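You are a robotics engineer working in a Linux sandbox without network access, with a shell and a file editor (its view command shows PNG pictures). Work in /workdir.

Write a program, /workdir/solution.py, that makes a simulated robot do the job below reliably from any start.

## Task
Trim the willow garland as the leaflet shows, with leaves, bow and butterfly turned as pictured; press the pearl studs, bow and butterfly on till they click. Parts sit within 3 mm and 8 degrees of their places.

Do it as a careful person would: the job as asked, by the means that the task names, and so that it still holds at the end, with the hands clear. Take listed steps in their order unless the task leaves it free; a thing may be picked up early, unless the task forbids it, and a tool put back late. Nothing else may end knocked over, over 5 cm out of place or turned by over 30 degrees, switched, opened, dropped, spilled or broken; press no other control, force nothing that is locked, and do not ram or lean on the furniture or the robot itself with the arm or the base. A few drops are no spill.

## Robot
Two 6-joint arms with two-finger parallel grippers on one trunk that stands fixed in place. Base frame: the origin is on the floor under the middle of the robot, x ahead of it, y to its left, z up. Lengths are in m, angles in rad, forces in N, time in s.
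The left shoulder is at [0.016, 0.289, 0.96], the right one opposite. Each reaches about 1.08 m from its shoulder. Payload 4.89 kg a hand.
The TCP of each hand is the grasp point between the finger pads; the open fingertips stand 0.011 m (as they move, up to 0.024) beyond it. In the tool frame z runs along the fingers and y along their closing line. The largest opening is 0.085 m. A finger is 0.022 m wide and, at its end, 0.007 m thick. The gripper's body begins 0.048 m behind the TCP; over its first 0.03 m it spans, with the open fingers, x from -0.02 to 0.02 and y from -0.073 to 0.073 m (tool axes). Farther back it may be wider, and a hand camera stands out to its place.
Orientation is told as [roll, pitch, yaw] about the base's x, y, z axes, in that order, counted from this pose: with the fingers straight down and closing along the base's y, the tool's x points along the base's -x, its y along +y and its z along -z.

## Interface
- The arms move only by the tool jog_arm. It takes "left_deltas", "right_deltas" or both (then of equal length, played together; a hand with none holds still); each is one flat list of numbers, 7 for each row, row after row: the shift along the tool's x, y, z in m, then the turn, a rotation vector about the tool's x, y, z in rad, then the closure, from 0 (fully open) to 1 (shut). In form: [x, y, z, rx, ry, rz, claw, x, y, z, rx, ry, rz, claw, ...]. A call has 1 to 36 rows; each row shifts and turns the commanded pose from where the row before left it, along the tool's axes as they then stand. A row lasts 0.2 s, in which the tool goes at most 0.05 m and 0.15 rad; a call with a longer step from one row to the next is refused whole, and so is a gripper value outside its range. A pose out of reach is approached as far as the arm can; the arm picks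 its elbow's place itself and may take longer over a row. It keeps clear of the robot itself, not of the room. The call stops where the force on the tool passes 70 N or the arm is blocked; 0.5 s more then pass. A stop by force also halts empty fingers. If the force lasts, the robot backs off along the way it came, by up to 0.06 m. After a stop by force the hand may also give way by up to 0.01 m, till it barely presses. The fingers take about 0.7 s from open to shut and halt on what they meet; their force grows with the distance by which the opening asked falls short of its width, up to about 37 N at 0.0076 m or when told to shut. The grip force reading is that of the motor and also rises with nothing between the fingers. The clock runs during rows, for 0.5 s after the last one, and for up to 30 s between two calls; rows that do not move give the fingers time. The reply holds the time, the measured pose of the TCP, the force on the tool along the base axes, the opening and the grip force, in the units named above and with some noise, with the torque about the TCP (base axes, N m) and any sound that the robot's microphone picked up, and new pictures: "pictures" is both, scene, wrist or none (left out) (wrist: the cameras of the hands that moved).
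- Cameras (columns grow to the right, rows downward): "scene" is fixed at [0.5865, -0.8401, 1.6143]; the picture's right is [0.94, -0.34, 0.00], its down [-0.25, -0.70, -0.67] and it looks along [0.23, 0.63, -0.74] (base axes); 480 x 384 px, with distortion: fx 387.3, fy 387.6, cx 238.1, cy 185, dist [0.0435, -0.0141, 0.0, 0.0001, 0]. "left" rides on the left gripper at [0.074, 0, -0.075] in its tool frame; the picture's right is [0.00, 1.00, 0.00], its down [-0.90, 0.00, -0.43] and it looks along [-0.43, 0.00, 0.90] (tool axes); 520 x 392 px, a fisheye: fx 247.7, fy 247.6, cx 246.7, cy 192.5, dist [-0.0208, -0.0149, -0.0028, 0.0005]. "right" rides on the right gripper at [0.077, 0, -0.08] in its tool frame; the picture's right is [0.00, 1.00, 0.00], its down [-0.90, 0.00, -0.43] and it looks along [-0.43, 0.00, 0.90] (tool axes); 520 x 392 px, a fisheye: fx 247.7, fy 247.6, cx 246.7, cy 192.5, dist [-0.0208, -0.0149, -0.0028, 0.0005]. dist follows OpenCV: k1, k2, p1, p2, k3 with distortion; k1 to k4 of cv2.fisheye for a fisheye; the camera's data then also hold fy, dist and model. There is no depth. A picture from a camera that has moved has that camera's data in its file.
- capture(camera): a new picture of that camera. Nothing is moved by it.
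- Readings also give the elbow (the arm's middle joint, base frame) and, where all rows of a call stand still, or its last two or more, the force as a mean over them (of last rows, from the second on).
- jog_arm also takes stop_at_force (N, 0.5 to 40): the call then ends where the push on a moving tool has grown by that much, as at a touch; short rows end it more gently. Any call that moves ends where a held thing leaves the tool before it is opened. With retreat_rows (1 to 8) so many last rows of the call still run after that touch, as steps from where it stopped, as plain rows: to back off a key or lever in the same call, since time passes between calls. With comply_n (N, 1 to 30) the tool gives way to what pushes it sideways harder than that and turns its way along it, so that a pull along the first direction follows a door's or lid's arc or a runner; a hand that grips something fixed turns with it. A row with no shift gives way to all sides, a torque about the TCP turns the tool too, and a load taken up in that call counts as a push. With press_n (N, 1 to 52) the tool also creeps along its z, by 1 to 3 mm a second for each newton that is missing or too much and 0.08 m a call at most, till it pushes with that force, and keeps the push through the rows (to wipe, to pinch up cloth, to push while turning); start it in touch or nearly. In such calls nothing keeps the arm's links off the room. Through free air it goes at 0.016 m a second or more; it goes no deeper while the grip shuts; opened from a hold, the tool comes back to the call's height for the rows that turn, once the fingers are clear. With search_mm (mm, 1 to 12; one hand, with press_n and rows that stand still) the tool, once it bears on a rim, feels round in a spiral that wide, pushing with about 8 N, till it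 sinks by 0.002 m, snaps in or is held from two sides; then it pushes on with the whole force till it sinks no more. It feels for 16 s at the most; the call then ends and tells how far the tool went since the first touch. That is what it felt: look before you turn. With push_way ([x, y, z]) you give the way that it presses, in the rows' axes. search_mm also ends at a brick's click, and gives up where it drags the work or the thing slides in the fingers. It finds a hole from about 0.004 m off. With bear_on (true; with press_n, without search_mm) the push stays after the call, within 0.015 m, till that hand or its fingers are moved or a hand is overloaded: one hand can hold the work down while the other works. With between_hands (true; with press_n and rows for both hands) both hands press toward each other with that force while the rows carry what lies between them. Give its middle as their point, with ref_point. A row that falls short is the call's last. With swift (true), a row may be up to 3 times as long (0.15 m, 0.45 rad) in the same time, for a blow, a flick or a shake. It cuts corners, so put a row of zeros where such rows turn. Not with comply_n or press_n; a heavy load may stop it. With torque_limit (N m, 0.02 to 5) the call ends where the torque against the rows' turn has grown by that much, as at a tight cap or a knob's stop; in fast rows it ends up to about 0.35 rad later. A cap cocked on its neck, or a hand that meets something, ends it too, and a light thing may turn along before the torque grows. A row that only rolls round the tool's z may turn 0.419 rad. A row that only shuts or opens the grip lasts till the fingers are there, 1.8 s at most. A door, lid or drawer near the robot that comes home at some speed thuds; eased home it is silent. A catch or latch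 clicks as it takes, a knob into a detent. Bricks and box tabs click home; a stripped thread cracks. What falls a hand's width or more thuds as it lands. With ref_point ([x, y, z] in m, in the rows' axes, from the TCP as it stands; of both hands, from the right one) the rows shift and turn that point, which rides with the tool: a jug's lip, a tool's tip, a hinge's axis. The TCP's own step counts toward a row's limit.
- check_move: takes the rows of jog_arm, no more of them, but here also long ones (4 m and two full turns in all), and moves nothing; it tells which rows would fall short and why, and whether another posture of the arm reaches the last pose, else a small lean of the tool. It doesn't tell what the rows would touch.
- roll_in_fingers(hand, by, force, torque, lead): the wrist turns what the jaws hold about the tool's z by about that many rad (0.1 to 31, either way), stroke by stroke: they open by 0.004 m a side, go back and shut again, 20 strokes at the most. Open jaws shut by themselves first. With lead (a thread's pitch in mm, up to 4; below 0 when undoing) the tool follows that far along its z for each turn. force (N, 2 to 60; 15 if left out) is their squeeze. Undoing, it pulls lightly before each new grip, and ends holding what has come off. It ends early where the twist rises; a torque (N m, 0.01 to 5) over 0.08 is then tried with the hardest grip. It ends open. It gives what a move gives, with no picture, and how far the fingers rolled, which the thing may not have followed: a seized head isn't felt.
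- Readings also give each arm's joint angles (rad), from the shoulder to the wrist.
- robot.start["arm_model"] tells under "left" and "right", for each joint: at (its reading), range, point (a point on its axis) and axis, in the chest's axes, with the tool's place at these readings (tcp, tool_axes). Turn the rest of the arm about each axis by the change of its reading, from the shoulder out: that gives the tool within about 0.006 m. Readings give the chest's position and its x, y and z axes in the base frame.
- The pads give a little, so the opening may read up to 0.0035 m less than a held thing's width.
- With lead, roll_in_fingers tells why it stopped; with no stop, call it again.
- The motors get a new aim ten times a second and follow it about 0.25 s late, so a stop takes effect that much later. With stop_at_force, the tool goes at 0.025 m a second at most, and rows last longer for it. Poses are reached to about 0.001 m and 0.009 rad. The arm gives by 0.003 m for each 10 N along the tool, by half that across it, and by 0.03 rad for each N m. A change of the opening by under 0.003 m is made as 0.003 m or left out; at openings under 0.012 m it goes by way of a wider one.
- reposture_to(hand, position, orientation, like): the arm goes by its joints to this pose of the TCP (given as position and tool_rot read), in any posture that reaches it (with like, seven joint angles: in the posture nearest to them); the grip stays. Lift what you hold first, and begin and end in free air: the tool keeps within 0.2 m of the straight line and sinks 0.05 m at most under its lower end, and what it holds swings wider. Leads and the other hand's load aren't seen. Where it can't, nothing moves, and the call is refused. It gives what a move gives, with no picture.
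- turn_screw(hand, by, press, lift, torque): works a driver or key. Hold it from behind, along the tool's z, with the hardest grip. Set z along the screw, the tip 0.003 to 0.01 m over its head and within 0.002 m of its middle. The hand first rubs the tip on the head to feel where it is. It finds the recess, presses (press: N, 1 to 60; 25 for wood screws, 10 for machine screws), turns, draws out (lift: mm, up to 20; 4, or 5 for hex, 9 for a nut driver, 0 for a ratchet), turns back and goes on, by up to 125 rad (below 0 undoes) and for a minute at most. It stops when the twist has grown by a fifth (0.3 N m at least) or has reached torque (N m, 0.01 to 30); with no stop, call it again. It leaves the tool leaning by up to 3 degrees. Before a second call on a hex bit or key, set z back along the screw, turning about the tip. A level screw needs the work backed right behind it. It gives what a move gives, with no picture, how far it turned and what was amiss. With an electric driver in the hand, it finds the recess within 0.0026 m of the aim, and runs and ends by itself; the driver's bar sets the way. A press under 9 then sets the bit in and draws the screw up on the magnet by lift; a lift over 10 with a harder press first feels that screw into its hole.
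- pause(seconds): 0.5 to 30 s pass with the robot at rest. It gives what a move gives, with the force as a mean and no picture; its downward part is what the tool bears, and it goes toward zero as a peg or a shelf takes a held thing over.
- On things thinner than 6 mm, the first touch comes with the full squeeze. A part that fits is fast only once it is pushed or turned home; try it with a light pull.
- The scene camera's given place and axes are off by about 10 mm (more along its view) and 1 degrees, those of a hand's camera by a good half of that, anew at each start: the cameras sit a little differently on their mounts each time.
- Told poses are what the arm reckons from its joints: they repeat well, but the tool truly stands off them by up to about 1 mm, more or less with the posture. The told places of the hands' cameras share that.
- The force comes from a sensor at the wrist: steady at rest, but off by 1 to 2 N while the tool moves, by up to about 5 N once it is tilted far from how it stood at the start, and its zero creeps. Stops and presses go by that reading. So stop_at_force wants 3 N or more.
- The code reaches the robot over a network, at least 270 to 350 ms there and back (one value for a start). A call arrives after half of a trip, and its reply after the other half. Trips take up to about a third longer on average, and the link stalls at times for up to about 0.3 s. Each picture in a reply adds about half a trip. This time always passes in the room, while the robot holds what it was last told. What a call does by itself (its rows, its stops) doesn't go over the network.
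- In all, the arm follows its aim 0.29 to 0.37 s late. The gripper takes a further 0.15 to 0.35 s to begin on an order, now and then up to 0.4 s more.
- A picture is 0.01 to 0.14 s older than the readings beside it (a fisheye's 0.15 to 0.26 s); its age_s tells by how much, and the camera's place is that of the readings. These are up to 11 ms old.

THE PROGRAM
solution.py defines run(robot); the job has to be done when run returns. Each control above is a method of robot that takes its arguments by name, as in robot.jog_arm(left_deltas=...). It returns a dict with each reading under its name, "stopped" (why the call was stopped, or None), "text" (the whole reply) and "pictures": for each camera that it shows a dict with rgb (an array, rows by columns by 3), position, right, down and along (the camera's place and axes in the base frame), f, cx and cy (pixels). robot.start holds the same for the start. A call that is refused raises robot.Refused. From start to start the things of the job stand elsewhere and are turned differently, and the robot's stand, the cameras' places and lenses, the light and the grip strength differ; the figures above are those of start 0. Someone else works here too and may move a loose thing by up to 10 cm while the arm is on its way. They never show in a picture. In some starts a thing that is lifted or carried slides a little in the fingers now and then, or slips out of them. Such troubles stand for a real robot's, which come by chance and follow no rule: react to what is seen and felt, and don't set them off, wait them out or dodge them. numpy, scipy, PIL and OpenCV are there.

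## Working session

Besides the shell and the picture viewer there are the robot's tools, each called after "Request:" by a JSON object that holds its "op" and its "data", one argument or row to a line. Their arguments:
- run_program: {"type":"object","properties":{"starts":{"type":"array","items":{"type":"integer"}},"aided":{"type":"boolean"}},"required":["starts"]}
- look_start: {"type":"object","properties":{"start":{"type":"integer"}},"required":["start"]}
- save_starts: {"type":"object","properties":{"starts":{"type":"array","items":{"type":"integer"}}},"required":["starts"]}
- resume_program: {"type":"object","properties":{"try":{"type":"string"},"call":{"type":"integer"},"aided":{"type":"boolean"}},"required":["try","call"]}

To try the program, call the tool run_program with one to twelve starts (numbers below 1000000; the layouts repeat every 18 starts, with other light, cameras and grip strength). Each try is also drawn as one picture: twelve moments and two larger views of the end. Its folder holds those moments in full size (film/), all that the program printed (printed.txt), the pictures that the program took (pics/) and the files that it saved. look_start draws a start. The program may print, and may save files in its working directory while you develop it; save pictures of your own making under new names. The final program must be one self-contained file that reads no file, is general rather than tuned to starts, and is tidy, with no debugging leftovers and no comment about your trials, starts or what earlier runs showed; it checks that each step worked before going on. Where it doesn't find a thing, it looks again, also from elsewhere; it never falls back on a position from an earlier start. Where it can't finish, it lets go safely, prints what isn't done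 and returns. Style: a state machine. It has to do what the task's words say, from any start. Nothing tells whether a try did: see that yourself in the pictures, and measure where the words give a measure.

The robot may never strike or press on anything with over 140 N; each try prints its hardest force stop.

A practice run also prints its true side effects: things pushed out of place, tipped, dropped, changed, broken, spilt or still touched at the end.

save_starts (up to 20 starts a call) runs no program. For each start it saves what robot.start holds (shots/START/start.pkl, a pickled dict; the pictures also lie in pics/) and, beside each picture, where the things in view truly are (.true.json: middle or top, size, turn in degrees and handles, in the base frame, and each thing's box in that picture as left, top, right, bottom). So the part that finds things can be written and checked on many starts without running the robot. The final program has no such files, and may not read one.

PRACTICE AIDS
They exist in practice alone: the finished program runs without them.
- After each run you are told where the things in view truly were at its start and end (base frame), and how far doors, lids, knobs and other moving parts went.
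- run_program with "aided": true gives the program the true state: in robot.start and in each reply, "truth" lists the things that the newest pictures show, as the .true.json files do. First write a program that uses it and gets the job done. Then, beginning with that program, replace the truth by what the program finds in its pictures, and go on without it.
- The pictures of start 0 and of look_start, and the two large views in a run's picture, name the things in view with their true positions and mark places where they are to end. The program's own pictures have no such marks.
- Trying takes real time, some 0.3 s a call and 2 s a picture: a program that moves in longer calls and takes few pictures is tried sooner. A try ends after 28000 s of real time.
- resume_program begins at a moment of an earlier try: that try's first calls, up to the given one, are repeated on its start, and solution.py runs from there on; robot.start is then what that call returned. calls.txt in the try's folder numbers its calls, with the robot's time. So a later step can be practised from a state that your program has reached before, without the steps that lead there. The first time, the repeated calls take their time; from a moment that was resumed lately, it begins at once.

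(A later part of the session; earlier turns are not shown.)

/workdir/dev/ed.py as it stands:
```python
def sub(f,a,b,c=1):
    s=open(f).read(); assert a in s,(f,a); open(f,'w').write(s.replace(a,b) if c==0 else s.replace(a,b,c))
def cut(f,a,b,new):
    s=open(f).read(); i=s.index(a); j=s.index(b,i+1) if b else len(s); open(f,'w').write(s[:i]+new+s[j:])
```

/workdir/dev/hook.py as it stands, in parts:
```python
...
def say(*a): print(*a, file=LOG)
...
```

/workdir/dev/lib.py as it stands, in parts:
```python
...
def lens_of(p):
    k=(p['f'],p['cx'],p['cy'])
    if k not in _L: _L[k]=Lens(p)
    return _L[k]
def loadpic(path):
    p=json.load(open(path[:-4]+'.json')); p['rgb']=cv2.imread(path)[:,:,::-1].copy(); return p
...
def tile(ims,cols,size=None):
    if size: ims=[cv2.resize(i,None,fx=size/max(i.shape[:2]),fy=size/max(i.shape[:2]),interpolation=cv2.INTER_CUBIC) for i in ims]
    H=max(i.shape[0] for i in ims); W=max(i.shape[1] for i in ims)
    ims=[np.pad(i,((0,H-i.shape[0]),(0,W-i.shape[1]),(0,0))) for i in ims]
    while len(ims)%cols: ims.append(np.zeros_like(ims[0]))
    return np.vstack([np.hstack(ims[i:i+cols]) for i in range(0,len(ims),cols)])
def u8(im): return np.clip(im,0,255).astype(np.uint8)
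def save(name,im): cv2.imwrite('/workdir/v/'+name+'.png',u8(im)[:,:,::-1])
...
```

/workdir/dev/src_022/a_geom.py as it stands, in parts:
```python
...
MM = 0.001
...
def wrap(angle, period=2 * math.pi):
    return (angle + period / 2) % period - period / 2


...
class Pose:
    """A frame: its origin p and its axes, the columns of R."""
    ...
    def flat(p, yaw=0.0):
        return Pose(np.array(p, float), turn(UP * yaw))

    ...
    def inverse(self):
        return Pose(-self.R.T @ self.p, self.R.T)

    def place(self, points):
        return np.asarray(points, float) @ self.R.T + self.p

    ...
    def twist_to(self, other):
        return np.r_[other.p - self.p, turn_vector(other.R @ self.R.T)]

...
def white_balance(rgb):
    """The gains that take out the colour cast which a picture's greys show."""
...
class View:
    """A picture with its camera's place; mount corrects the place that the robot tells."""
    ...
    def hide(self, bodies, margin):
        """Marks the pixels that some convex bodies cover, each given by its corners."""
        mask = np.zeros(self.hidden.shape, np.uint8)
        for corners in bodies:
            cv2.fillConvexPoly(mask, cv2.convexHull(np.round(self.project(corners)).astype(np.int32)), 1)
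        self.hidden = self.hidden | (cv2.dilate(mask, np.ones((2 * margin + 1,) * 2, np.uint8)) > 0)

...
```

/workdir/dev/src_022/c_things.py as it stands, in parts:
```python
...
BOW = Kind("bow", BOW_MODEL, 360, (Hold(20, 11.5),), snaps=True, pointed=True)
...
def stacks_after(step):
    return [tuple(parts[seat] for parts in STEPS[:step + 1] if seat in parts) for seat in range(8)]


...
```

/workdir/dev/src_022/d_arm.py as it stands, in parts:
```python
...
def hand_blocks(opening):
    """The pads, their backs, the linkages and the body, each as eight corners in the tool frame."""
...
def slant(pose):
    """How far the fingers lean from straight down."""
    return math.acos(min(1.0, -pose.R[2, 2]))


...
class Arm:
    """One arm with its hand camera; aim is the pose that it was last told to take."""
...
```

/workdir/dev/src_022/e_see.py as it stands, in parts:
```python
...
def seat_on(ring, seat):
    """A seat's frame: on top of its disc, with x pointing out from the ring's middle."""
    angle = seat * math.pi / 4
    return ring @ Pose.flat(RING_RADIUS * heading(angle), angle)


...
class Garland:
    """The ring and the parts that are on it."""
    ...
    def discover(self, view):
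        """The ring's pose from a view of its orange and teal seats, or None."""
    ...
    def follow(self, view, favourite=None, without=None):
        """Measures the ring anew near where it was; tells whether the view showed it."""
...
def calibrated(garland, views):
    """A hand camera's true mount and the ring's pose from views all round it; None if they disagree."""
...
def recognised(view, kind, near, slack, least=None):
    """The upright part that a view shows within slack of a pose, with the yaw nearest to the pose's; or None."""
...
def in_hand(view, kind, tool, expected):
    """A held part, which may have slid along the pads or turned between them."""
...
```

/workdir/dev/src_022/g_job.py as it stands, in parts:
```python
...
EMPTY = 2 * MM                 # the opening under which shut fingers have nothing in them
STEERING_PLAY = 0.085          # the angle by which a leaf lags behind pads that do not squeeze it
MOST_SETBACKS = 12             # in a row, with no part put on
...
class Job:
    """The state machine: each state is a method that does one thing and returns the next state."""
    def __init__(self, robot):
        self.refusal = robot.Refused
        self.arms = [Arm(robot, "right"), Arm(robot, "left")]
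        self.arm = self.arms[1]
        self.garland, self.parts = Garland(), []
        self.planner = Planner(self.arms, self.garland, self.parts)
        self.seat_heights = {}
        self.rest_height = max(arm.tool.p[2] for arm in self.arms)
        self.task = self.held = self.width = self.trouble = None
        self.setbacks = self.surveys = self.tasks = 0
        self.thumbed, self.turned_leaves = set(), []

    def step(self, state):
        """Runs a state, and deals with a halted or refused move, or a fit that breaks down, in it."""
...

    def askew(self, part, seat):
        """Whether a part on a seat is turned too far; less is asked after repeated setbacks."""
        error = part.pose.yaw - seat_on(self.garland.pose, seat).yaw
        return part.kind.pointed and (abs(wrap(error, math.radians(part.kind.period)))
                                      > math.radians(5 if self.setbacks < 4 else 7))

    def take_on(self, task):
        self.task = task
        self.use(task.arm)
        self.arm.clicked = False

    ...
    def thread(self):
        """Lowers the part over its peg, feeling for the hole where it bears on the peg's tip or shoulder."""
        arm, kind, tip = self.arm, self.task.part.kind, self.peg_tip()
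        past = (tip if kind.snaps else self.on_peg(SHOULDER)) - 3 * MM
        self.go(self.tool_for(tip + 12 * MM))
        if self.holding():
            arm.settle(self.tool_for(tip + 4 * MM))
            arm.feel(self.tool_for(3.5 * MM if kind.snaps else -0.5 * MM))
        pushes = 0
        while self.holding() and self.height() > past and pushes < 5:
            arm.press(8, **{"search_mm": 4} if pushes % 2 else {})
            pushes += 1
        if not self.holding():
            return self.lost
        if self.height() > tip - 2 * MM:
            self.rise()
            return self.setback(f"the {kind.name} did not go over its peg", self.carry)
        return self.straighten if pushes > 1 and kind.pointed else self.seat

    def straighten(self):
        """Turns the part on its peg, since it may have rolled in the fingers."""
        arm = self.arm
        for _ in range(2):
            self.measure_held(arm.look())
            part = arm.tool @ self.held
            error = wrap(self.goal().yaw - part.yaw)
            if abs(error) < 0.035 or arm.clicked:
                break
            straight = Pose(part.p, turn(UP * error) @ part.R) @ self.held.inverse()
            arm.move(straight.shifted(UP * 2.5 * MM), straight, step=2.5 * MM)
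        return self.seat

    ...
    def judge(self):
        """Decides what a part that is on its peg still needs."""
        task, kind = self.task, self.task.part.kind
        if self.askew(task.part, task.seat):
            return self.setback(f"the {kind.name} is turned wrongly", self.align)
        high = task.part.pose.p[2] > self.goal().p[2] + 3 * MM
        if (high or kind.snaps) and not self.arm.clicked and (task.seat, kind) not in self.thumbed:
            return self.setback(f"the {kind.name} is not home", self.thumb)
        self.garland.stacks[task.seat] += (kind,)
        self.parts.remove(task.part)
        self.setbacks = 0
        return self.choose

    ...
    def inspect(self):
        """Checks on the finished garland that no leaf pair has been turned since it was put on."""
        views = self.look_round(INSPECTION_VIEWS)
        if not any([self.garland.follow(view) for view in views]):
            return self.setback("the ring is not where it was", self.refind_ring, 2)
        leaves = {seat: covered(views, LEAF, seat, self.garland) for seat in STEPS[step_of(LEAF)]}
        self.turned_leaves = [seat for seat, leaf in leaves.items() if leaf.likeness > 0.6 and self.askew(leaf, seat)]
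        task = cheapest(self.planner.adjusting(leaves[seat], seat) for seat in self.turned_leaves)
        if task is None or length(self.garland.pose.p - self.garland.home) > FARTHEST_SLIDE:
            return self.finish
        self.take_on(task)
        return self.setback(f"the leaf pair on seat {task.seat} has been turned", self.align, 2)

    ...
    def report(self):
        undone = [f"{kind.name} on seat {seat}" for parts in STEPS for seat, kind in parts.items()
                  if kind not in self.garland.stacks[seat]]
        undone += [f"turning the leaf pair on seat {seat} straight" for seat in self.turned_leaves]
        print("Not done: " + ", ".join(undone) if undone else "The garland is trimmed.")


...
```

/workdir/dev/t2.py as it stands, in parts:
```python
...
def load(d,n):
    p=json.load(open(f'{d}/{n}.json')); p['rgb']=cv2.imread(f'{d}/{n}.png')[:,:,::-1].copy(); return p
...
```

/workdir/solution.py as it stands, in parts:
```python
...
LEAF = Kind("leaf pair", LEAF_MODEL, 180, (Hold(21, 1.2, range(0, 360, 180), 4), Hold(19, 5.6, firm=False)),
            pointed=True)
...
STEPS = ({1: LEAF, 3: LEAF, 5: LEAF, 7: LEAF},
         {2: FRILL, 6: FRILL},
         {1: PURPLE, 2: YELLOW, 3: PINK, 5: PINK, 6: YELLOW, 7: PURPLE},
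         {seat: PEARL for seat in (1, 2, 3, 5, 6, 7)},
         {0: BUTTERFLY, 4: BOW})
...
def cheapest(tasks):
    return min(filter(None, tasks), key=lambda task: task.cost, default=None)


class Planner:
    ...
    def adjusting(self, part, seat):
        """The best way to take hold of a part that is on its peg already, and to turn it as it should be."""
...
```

View /workdir/v/a.png

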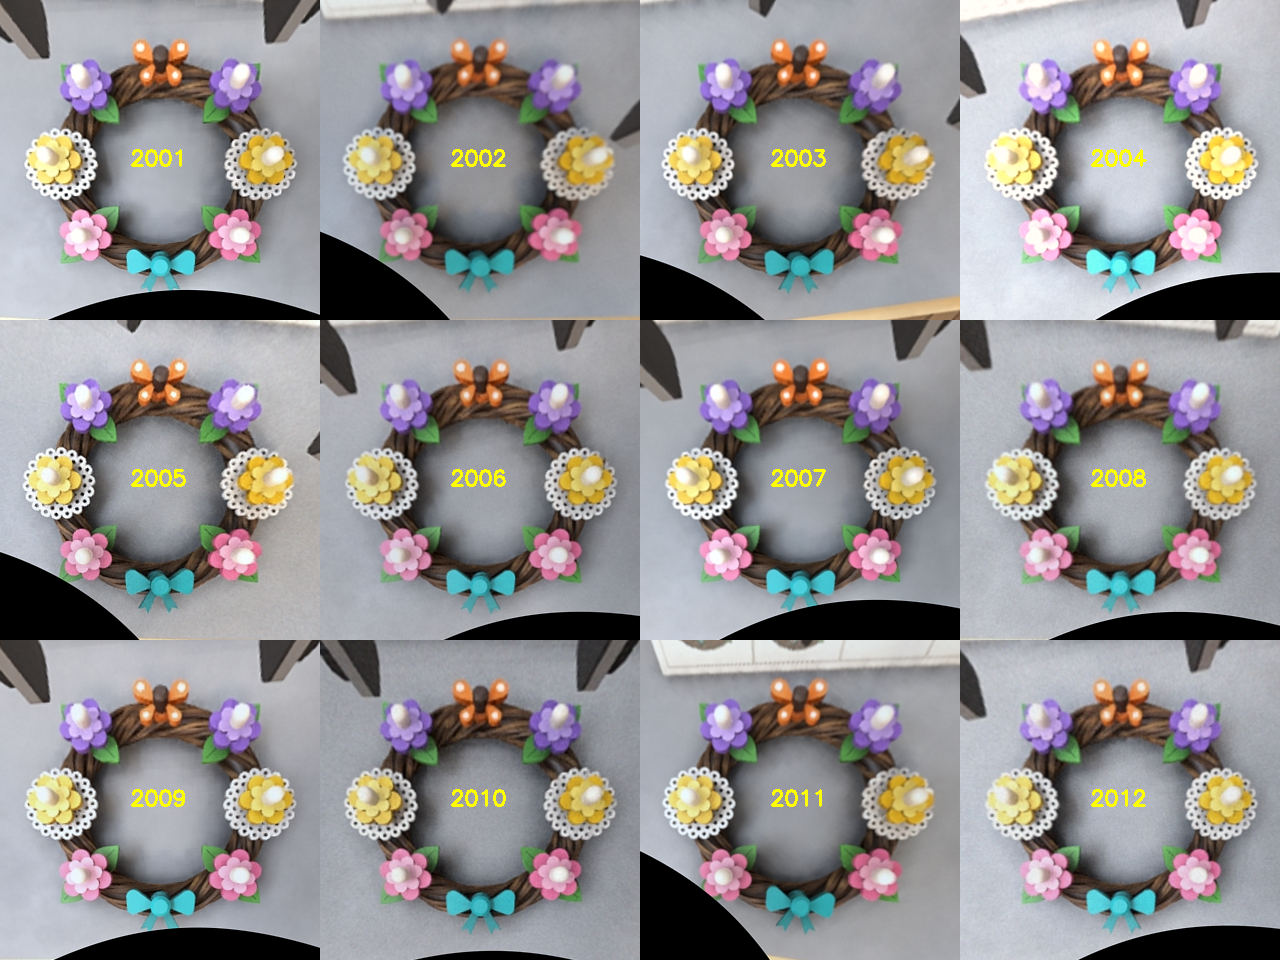

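```bash
cd /workdir; cat > dev/t43.py <<'EOF'
exec(open('/workdir/dev/lib.py').read())
d='runs/022_start2011'; hand='left'
files=[f for f in sorted(glob.glob(d+'/pics/*.png'),key=lambda f:int(os.path.basename(f).split('_')[0])) if 'scene' not in f and not os.path.basename(f).startswith('000')]
own=[f for f in files if hand in os.path.basename(f)]
g=Garland(); p=loadpic(files[0]); g.pose=g.discover(View(p,lens_of(p),None,white_balance(p['rgb'])))
gains=white_balance(loadpic(own[0])['rgb'])
def view(f,mount=None):
    p=loadpic(f); return View(p,lens_of(p),mount,gains)
mount,ring=calibrated(g,[view(f) for f in own[:6]])
g.pose=ring; g.stacks=stacks_after(4); g.stacks[4]=()
class R: start=pickle.load(open('/workdir/shots/0/start.pkl','rb'))
br=Arm(R,hand).bracket; ims=[]
for f in own[-9:]:
    v=view(f,mount); tool=v.told@br.inverse(); ims.append(u8(v.rgb)); n=os.path.basename(f)[:3]
    v.hide([tool.place(b) for b in hand_blocks(0.02 if n=='349' else 0.032)],2)
    print(n,'tool',np.round(tool.p*1e3,1),'yaw %.1f slant %.1f'%(math.degrees(math.atan2(-tool.R[0,1],tool.R[1,1])),math.degrees(slant(tool))),end=' ')
    if n>='349':
        ok=g.follow(v,without=4); print('ring',ok,np.round(g.pose.p[:2]*1e3,1),'%.1f'%math.degrees(g.pose.yaw),end=' ')
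    if n>='360':
        P=seat_on(g.pose,4); b=recognised(v,BOW,P,4*MM,0.3); print('bow %.2f yaw %.1f rel %.1f'%(b.likeness,math.degrees(b.pose.yaw),math.degrees(wrap(b.pose.yaw-P.yaw))),end='')
    elif n<'349':
        b=recognised(v,BOW,Pose.flat([*tool.p[:2],g.table]),15*MM,0.3); print('bow %.2f yaw %.1f'%(b.likeness,math.degrees(b.pose.yaw)),np.round(b.pose.p*1e3,1),end=''); held=tool.inverse()@b.pose
    else:
        b=in_hand(v,BOW,tool,tool@held); t=(tool@held).twist_to(b.pose); print('in hand %.2f yaw %.1f'%(b.likeness,math.degrees(b.pose.yaw)),np.round(t[:3]*1e3,1),np.round(np.degrees(t[3:]),1),end='')
    print()
save('a',tile(ims[:6],3))
EOF
python dev/t43.py; sed -n '/^29[0-9] /p;/^30[0-9] /p' runs/022_start2011/calls.txt | head -0; ls runs/022_start2011/pics | grep png | tail -12 | tr '\n' ' '
```

```text
343 tool [767.6 280.8 860.9] yaw -12.8 slant 0.2 bow 0.96 yaw -162.8 [768.7 277.8 740.2]
347 tool [767.6 278.1 780.7] yaw -12.8 slant 0.4 bow 0.96 yaw -162.5 [768.8 278.1 740.2]
349 tool [707.9 -92.7 863.3] yaw -19.1 slant 0.2 ring True [795.2 -25.1] 11.1 in hand 0.96 yaw -174.5 [ 0.3 -0.8  0. ] [-0.2 -0.1 -5.7]
360 tool [690.5 -44.9 861.4] yaw -19.0 slant 0.1 ring True [793.8 -25.6] 10.8 bow 0.92 yaw -175.8 rel -6.6
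368 tool [688.9 -43.7 863.3] yaw -18.9 slant 0.2 ring True [793.8 -23.4] 12.2 bow 0.92 yaw -174.5 rel -6.7
375 tool [689.9 -45.  863.3] yaw -17.8 slant 0.0 ring True [793.3 -20.3] 13.9 bow 0.92 yaw -172.8 rel -6.7
382 tool [690.7 -45.2 862.8] yaw -15.9 slant 0.4 ring False [793.3 -20.3] 13.9 bow 0.92 yaw -166.8 rel -0.7
383 tool [729.4   6.2 901.5] yaw -22.0 slant 17.2 ring True [790.4 -10.3] 20.0 bow 0.92 yaw -166.5 rel -6.6
384 tool [801.7 -22.4 932.1] yaw -21.9 slant 3.1 ring True [790.9 -10.1] 20.1 bow 0.91 yaw -166.5 rel -6.6
329_right.png 331_right.png 341_right.png 343_left.png 347_left.png 349_left.png 360_left.png 368_left.png 375_left.png 382_left.png 383_left.png 384_left.png 
```

View /workdir/v/a.png

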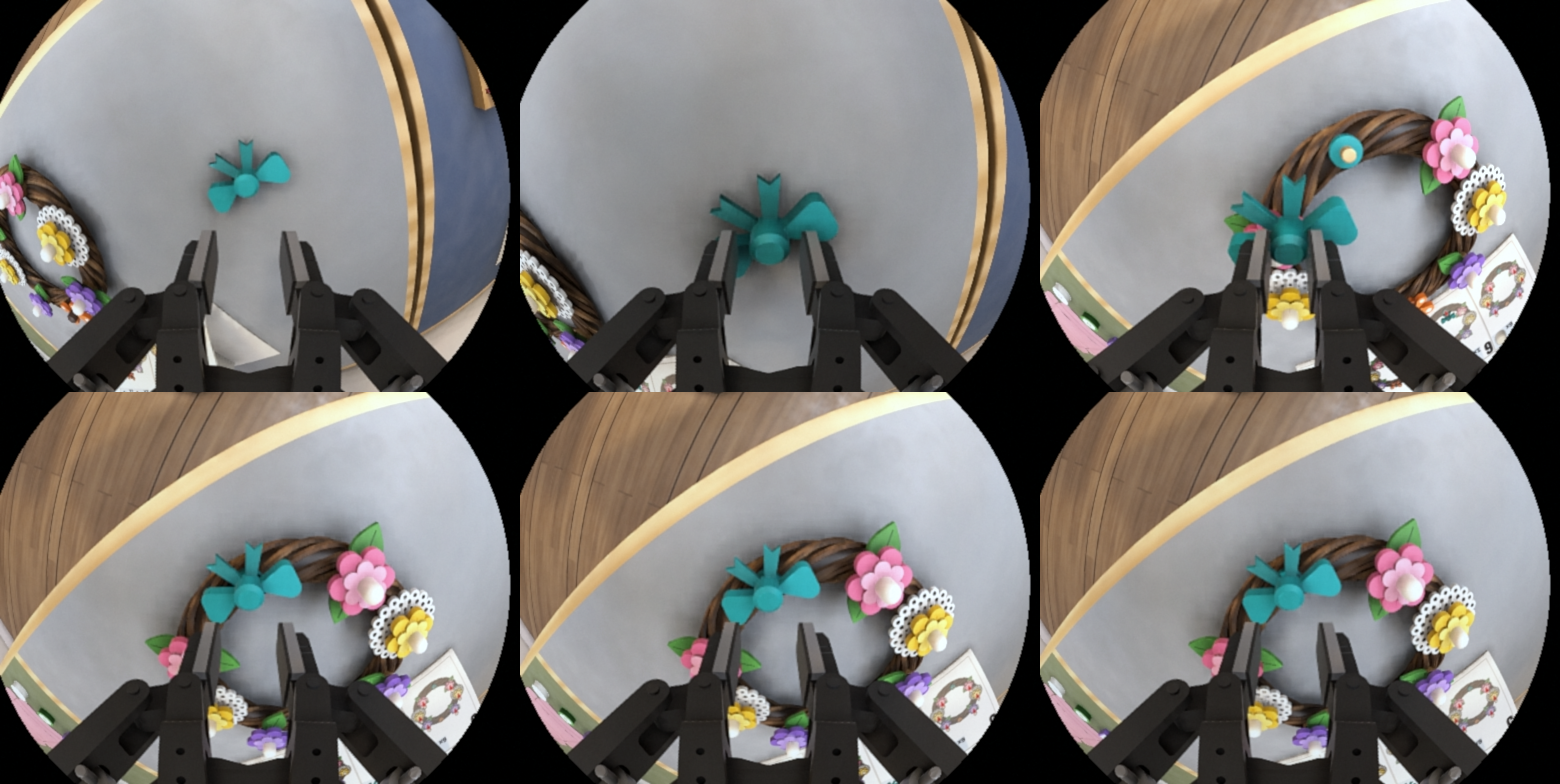

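```bash
cd /workdir; cat > dev/t44.py <<'EOF'
import glob,re,collections
rows=collections.defaultdict(list); snaps=collections.defaultdict(collections.Counter)
for f in sorted(glob.glob('runs/01[2-9]*/trace.txt')+glob.glob('runs/02[01]*/trace.txt')):
    for blk in re.split(r'\n(?=== )',open(f).read()):
        m=re.match(r'== \d+s \w+ (bow|butterfly|leaf pair|pearl stud) .*seat (\d)',blk)
        if not m: continue
        k=m.group(1)
        for l in blk.split('\n'):
            if 'heard: snap' in l or 'heard: click' in l: snaps[k][re.search(r"\{[^}]*\}",l).group(0)]+=1
        h=re.search(r'hand [\d.]+ x(\S+) z(\S+) p(\S+) y(\S+)',blk); v=re.search(r'verify\n.*ring.*\n.*fit \S+ \S+ (\S+)deg',blk)
        if h and v and k!='pearl stud': rows[k].append((float(h.group(4)),float(v.group(1)),blk.count("'press_n': 8"),'straighten' in blk,f.split('/')[1],h.groups()[:3]))
for k,r in rows.items():
    print(k,len(r)); 
    for x in r:
        if abs(x[0])>2.5 or abs(x[1])>2.5: print('   ',x)
for k,c in snaps.items(): print(k,dict(c))
EOF
python dev/t44.py
```

```text
leaf pair 230
    (3.9, -0.1, 0, False, '017_start71', ('-4.8', '1.2', '2.7'))
butterfly 48
    (-4.1, -0.4, 1, False, '014_start43', ('0.8', '-0.6', '-1.8'))
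bow 49
    (-5.2, -1.0, 1, False, '014_start43', ('-1.4', '2.8', '-0.2'))
    (5.3, 0.0, 0, False, '015_start71', ('-0.7', '2.4', '-0.4'))
    (4.5, 0.3, 0, False, '016_start1013', ('-0.8', '-2.3', '-1.3'))
    (4.4, 0.6, 0, False, '017_start71', ('-0.5', '0.0', '0.1'))
    (-2.9, 0.2, 1, False, '020_start94', ('0.6', '0.0', '0.0'))
pearl stud {"{'press_n': 16}": 191, "{'press_n': 25}": 121, "{'press_n': 4}": 7, "{'press_n': 8}": 1}
butterfly {"{'press_n': 25}": 47, "{'press_n': 32}": 1, "{'press_n': 4}": 1}
bow {"{'press_n': 25}": 45, "{'press_n': 32}": 3, "{'press_n': 4}": 2}
```

```bash
cd /workdir; python - <<'EOF'
import glob,re,collections
c=collections.Counter(); b=[]
for f in sorted(glob.glob('runs/01[5-9]*/trace.txt')+glob.glob('runs/02[01]*/trace.txt')):
    t=open(f).read()
    for m in re.finditer(r'  verify\n(?:.*HALT.*\n)?\s+s\d+ ring (\w+) (\d)',t):
        c[m.group(1),m.group(2)]+=1
        if m.group(1)=='False': print(f,m.group(0).split('\n')[-1])
    for blk in re.split(r'\n(?=== )',t):
        if re.match(r'== \d+s \w+ butterfly .*seat \d',blk):
            v=re.search(r'verify\n.*ring.*\n.*fit (\S+)',blk); h=re.search(r'hand ([\d.]+)',blk)
            if v: b.append((float(h.group(1)),float(v.group(1))))
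print(sorted(c.items())); print(sorted(x[0] for x in b)); print(sorted(x[1] for x in b))
EOF
grep -c straighten runs/01[2-9]*/trace.txt | grep -v ":0"
```

```text
runs/015_start56/trace.txt      s44 ring False 2
runs/015_start56/trace.txt      s64 ring False 2
runs/015_start56/trace.txt      s94 ring False 2
runs/015_start62/trace.txt      s66 ring False 1
runs/015_start63/trace.txt      s36 ring False 2
runs/015_start68/trace.txt      s56 ring False 1
runs/015_start68/trace.txt      s88 ring False 2
runs/015_start71/trace.txt      s40 ring False 2
runs/015_start71/trace.txt      s58 ring False 1
runs/015_start72/trace.txt      s67 ring False 2
runs/015_start72/trace.txt      s83 ring False 2
runs/015_start73/trace.txt      s60 ring False 2
runs/015_start75/trace.txt      s40 ring False 2
runs/015_start75/trace.txt      s60 ring False 1
runs/015_start75/trace.txt      s98 ring False 2
runs/015_start76/trace.txt      s74 ring False 2
runs/015_start76/trace.txt      s86 ring False 2
runs/015_start78/trace.txt      s55 ring False 1
runs/015_start78/trace.txt      s71 ring False 1
runs/015_start78/trace.txt      s109 ring False 2
runs/015_start82/trace.txt      s28 ring False 2
runs/015_start82/trace.txt      s60 ring False 1
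runs/015_start84/trace.txt      s60 ring False 1
runs/016_start1001/trace.txt      s60 ring False 1
runs/016_start1001/trace.txt      s90 ring False 2
runs/016_start1002/trace.txt      s54 ring False 2
runs/016_start1003/trace.txt      s48 ring False 2
runs/016_start1003/trace.txt      s72 ring False 1
runs/016_start1004/trace.txt      s56 ring False 1
runs/016_start1005/trace.txt      s30 ring False 2
runs/016_start1005/trace.txt      s85 ring False 1
runs/016_start1005/trace.txt      s121 ring False 2
runs/016_start1006/trace.txt      s54 ring False 1
runs/016_start1006/trace.txt      s90 ring False 2
runs/016_start1007/trace.txt      s28 ring False 2
runs/016_start1007/trace.txt      s58 ring False 1
runs/016_start1008/trace.txt      s72 ring False 2
runs/016_start1008/trace.txt      s88 ring False 2
runs/016_start1009/trace.txt      s36 ring False 2
runs/016_start1009/trace.txt      s60 ring False 1
runs/016_start1009/trace.txt      s94 ring False 2
runs/016_start1010/trace.txt      s64 ring False 2
runs/016_start1010/trace.txt      s94 ring False 2
runs/016_start1011/trace.txt      s40 ring False 2
runs/016_start1011/trace.txt      s60 ring False 1
runs/016_start1011/trace.txt      s90 ring False 2
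runs/016_start1013/trace.txt      s42 ring False 2
runs/016_start1013/trace.txt      s76 ring False 1
runs/016_start1013/trace.txt      s96 ring False 2
runs/017_start56/trace.txt      s56 ring False 2
runs/017_start62/trace.txt      s96 ring False 1
runs/017_start63/trace.txt      s36 ring False 2
runs/017_start68/trace.txt      s68 ring False 1
runs/017_start68/trace.txt      s136 ring False 2
runs/017_start71/trace.txt      s46 ring False 2
runs/017_start71/trace.txt      s84 ring False 1
runs/017_start72/trace.txt      s110 ring False 2
runs/017_start72/trace.txt      s156 ring False 2
runs/018_start56/trace.txt      s45 ring False 2
runs/018_start56/trace.txt      s88 ring False 2
runs/018_start63/trace.txt      s36 ring False 2
runs/018_start63/trace.txt      s128 ring False 2
runs/018_start72/trace.txt      s149 ring False 2
runs/018_start75/trace.txt      s52 ring False 2
runs/018_start75/trace.txt      s158 ring False 2
runs/018_start75/trace.txt      s204 ring False 2
runs/019_start72/trace.txt      s99 ring False 3
runs/019_start72/trace.txt      s127 ring False 2
runs/019_start78/trace.txt      s34 ring False 2
runs/019_start78/trace.txt      s78 ring False 1
runs/019_start78/trace.txt      s174 ring False 2
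runs/019_start78/trace.txt      s186 ring False 2
runs/020_start100/trace.txt      s60 ring False 1
runs/020_start91/trace.txt      s60 ring False 1
runs/020_start91/trace.txt      s94 ring False 2
runs/020_start94/trace.txt      s94 ring False 1
runs/020_start94/trace.txt      s106 ring False 2
runs/021_start107/trace.txt      s34 ring False 2
runs/021_start107/trace.txt      s65 ring False 1
runs/021_start113/trace.txt      s38 ring False 2
runs/021_start113/trace.txt      s74 ring False 2
runs/021_start113/trace.txt      s86 ring False 2
runs/021_start118/trace.txt      s42 ring False 2
runs/021_start118/trace.txt      s74 ring False 2
[(('False', '1'), 25), (('False', '2'), 58), (('False', '3'), 1), (('True', '2'), 1), (('True', '3'), 120), (('True', '4'), 248), (('True', '5'), 316), (('True', '6'), 110)]
[0.58, 0.63, 0.64, 0.65, 0.65, 0.66, 0.66, 0.67, 0.67, 0.67, 0.68, 0.69, 0.69, 0.71, 0.72, 0.75, 0.78, 0.79, 0.8, 0.81, 0.81, 0.82, 0.85, 0.85, 0.85, 0.85, 0.86, 0.87, 0.87, 0.87, 0.88, 0.9, 0.95, 0.95, 0.95, 0.96, 0.96, 0.96, 0.97, 0.97, 0.97]
[0.58, 0.6, 0.61, 0.62, 0.64, 0.64, 0.65, 0.65, 0.65, 0.65, 0.65, 0.65, 0.66, 0.66, 0.67, 0.67, 0.67, 0.67, 0.67, 0.67, 0.68, 0.68, 0.68, 0.69, 0.69, 0.7, 0.7, 0.7, 0.7, 0.7, 0.71, 0.71, 0.71, 0.71, 0.71, 0.71, 0.71, 0.73, 0.73, 0.75, 0.77]
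runs/014_start65/trace.txt:1
runs/014_start66/trace.txt:1
runs/014_start71/trace.txt:1
runs/015_start63/trace.txt:1
runs/015_start72/trace.txt:1
runs/015_start75/trace.txt:1
runs/015_start78/trace.txt:1
runs/015_start82/trace.txt:2
runs/016_start1005/trace.txt:1
runs/016_start1007/trace.txt:1
runs/018_start68/trace.txt:1
```

```bash
cd /workdir; cat > /tmp/e3.py <<'EOF'
exec(open("dev/ed.py").read())
G="src/g_job.py"
sub(G, "        return self.straighten if pushes > 1 and kind.pointed else self.seat",
       "        return self.straighten if kind.pointed and (kind.snaps or pushes > 1) else self.seat")
sub(G, '''        """Turns the part on its peg, since it may have rolled in the fingers."""
        arm = self.arm
        for _ in range(2):''', '''        """Turns the part on its peg while it is still loose, since it may have rolled in the fingers."""
        arm = self.arm
        for _ in range(3):''')
cut(G, "    def askew(self, part, seat):", "    def take_on", '''    def askew(self, part, seat, slack=None):
        """Whether a part on a seat is turned by more than some degrees; less is asked after repeated setbacks."""
        error = wrap(math.degrees(part.pose.yaw - seat_on(self.garland.pose, seat).yaw), part.kind.period or 360)
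        return part.kind.pointed and abs(error) > (slack or (5 if self.setbacks < 4 else ALLOWED_TURN - 1))

''')
sub(G, "STEERING_PLAY = ", "ALLOWED_TURN = 8               # degrees by which a part may be off in the end\nSTEERING_PLAY = ")
sub(G, "self.thumbed, self.turned_leaves = set(), []", "self.thumbed, self.turned = set(), {}")
sub(G, '''        """Decides what a part that is on its peg still needs."""
        task, kind = self.task, self.task.part.kind
        if self.askew(task.part, task.seat):
''', '''        """Decides what a part that is on its peg still needs; one that has clicked can no longer be turned."""
        task, kind = self.task, self.task.part.kind
        if self.askew(task.part, task.seat) and not self.arm.clicked:
''')
sub(G, '''        self.garland.stacks[task.seat] += (kind,)
''', '''        self.turned[task.seat, kind] = self.askew(task.part, task.seat, ALLOWED_TURN)
        self.garland.stacks[task.seat] += (kind,)
''')
sub(G, '''        self.turned_leaves = [seat for seat, leaf in leaves.items() if leaf.likeness > 0.6 and self.askew(leaf, seat)]
        task = cheapest(self.planner.adjusting(leaves[seat], seat) for seat in self.turned_leaves)
''', '''        leaves = {seat: leaf for seat, leaf in leaves.items() if leaf.likeness > 0.6}
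        self.turned.update({(seat, LEAF): self.askew(leaf, seat, ALLOWED_TURN) for seat, leaf in leaves.items()})
        task = cheapest(self.planner.adjusting(leaf, seat) for seat, leaf in leaves.items() if self.askew(leaf, seat))
''')
sub(G, '''        undone += [f"turning the leaf pair on seat {seat} straight" for seat in self.turned_leaves]
''', '''        undone += [f"turning the {kind.name} on seat {seat} straight"
                   for (seat, kind), turned in self.turned.items() if turned]
''')
EOF
python /tmp/e3.py; cat > dev/scen6.py <<'EOF'


import random
PLAN = None
def only_last(self):
    w = {seat: kind for seat, kind in STEPS[4].items() if kind not in self.garland.stacks[seat]}
    return (4, w) if w else (None, {})
Job.wanted = only_last
def SCENARIO(j, state):
    """Only bow and butterfly, with a false idea of how they are turned in the fingers."""
    global PLAN, RNG
    name = state.__name__
    if PLAN is None:
        RNG = random.Random(int(abs(j.arms[0].tool.p[0] * 1e5)) + int(j.arms[0].view.rgb.sum()) % 1000); PLAN = 1
    if name == "inspect": return j.finish
    if name == "thread":
        d = RNG.choice((0, 0, 4, -4, 7, -7, 12, -12)); say("@@ FALSE", d)
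        j.held = j.held @ Pose.flat([0, 0, 0], math.radians(d))
    return j.step(state)
EOF
cat src/*.py dev/hook.py dev/scen6.py > solution.py; python -c "import solution"; rm -rf __pycache__; awk 'length>118{print FILENAME": "FNR}' src/*.py
```

```text
(no output)
```

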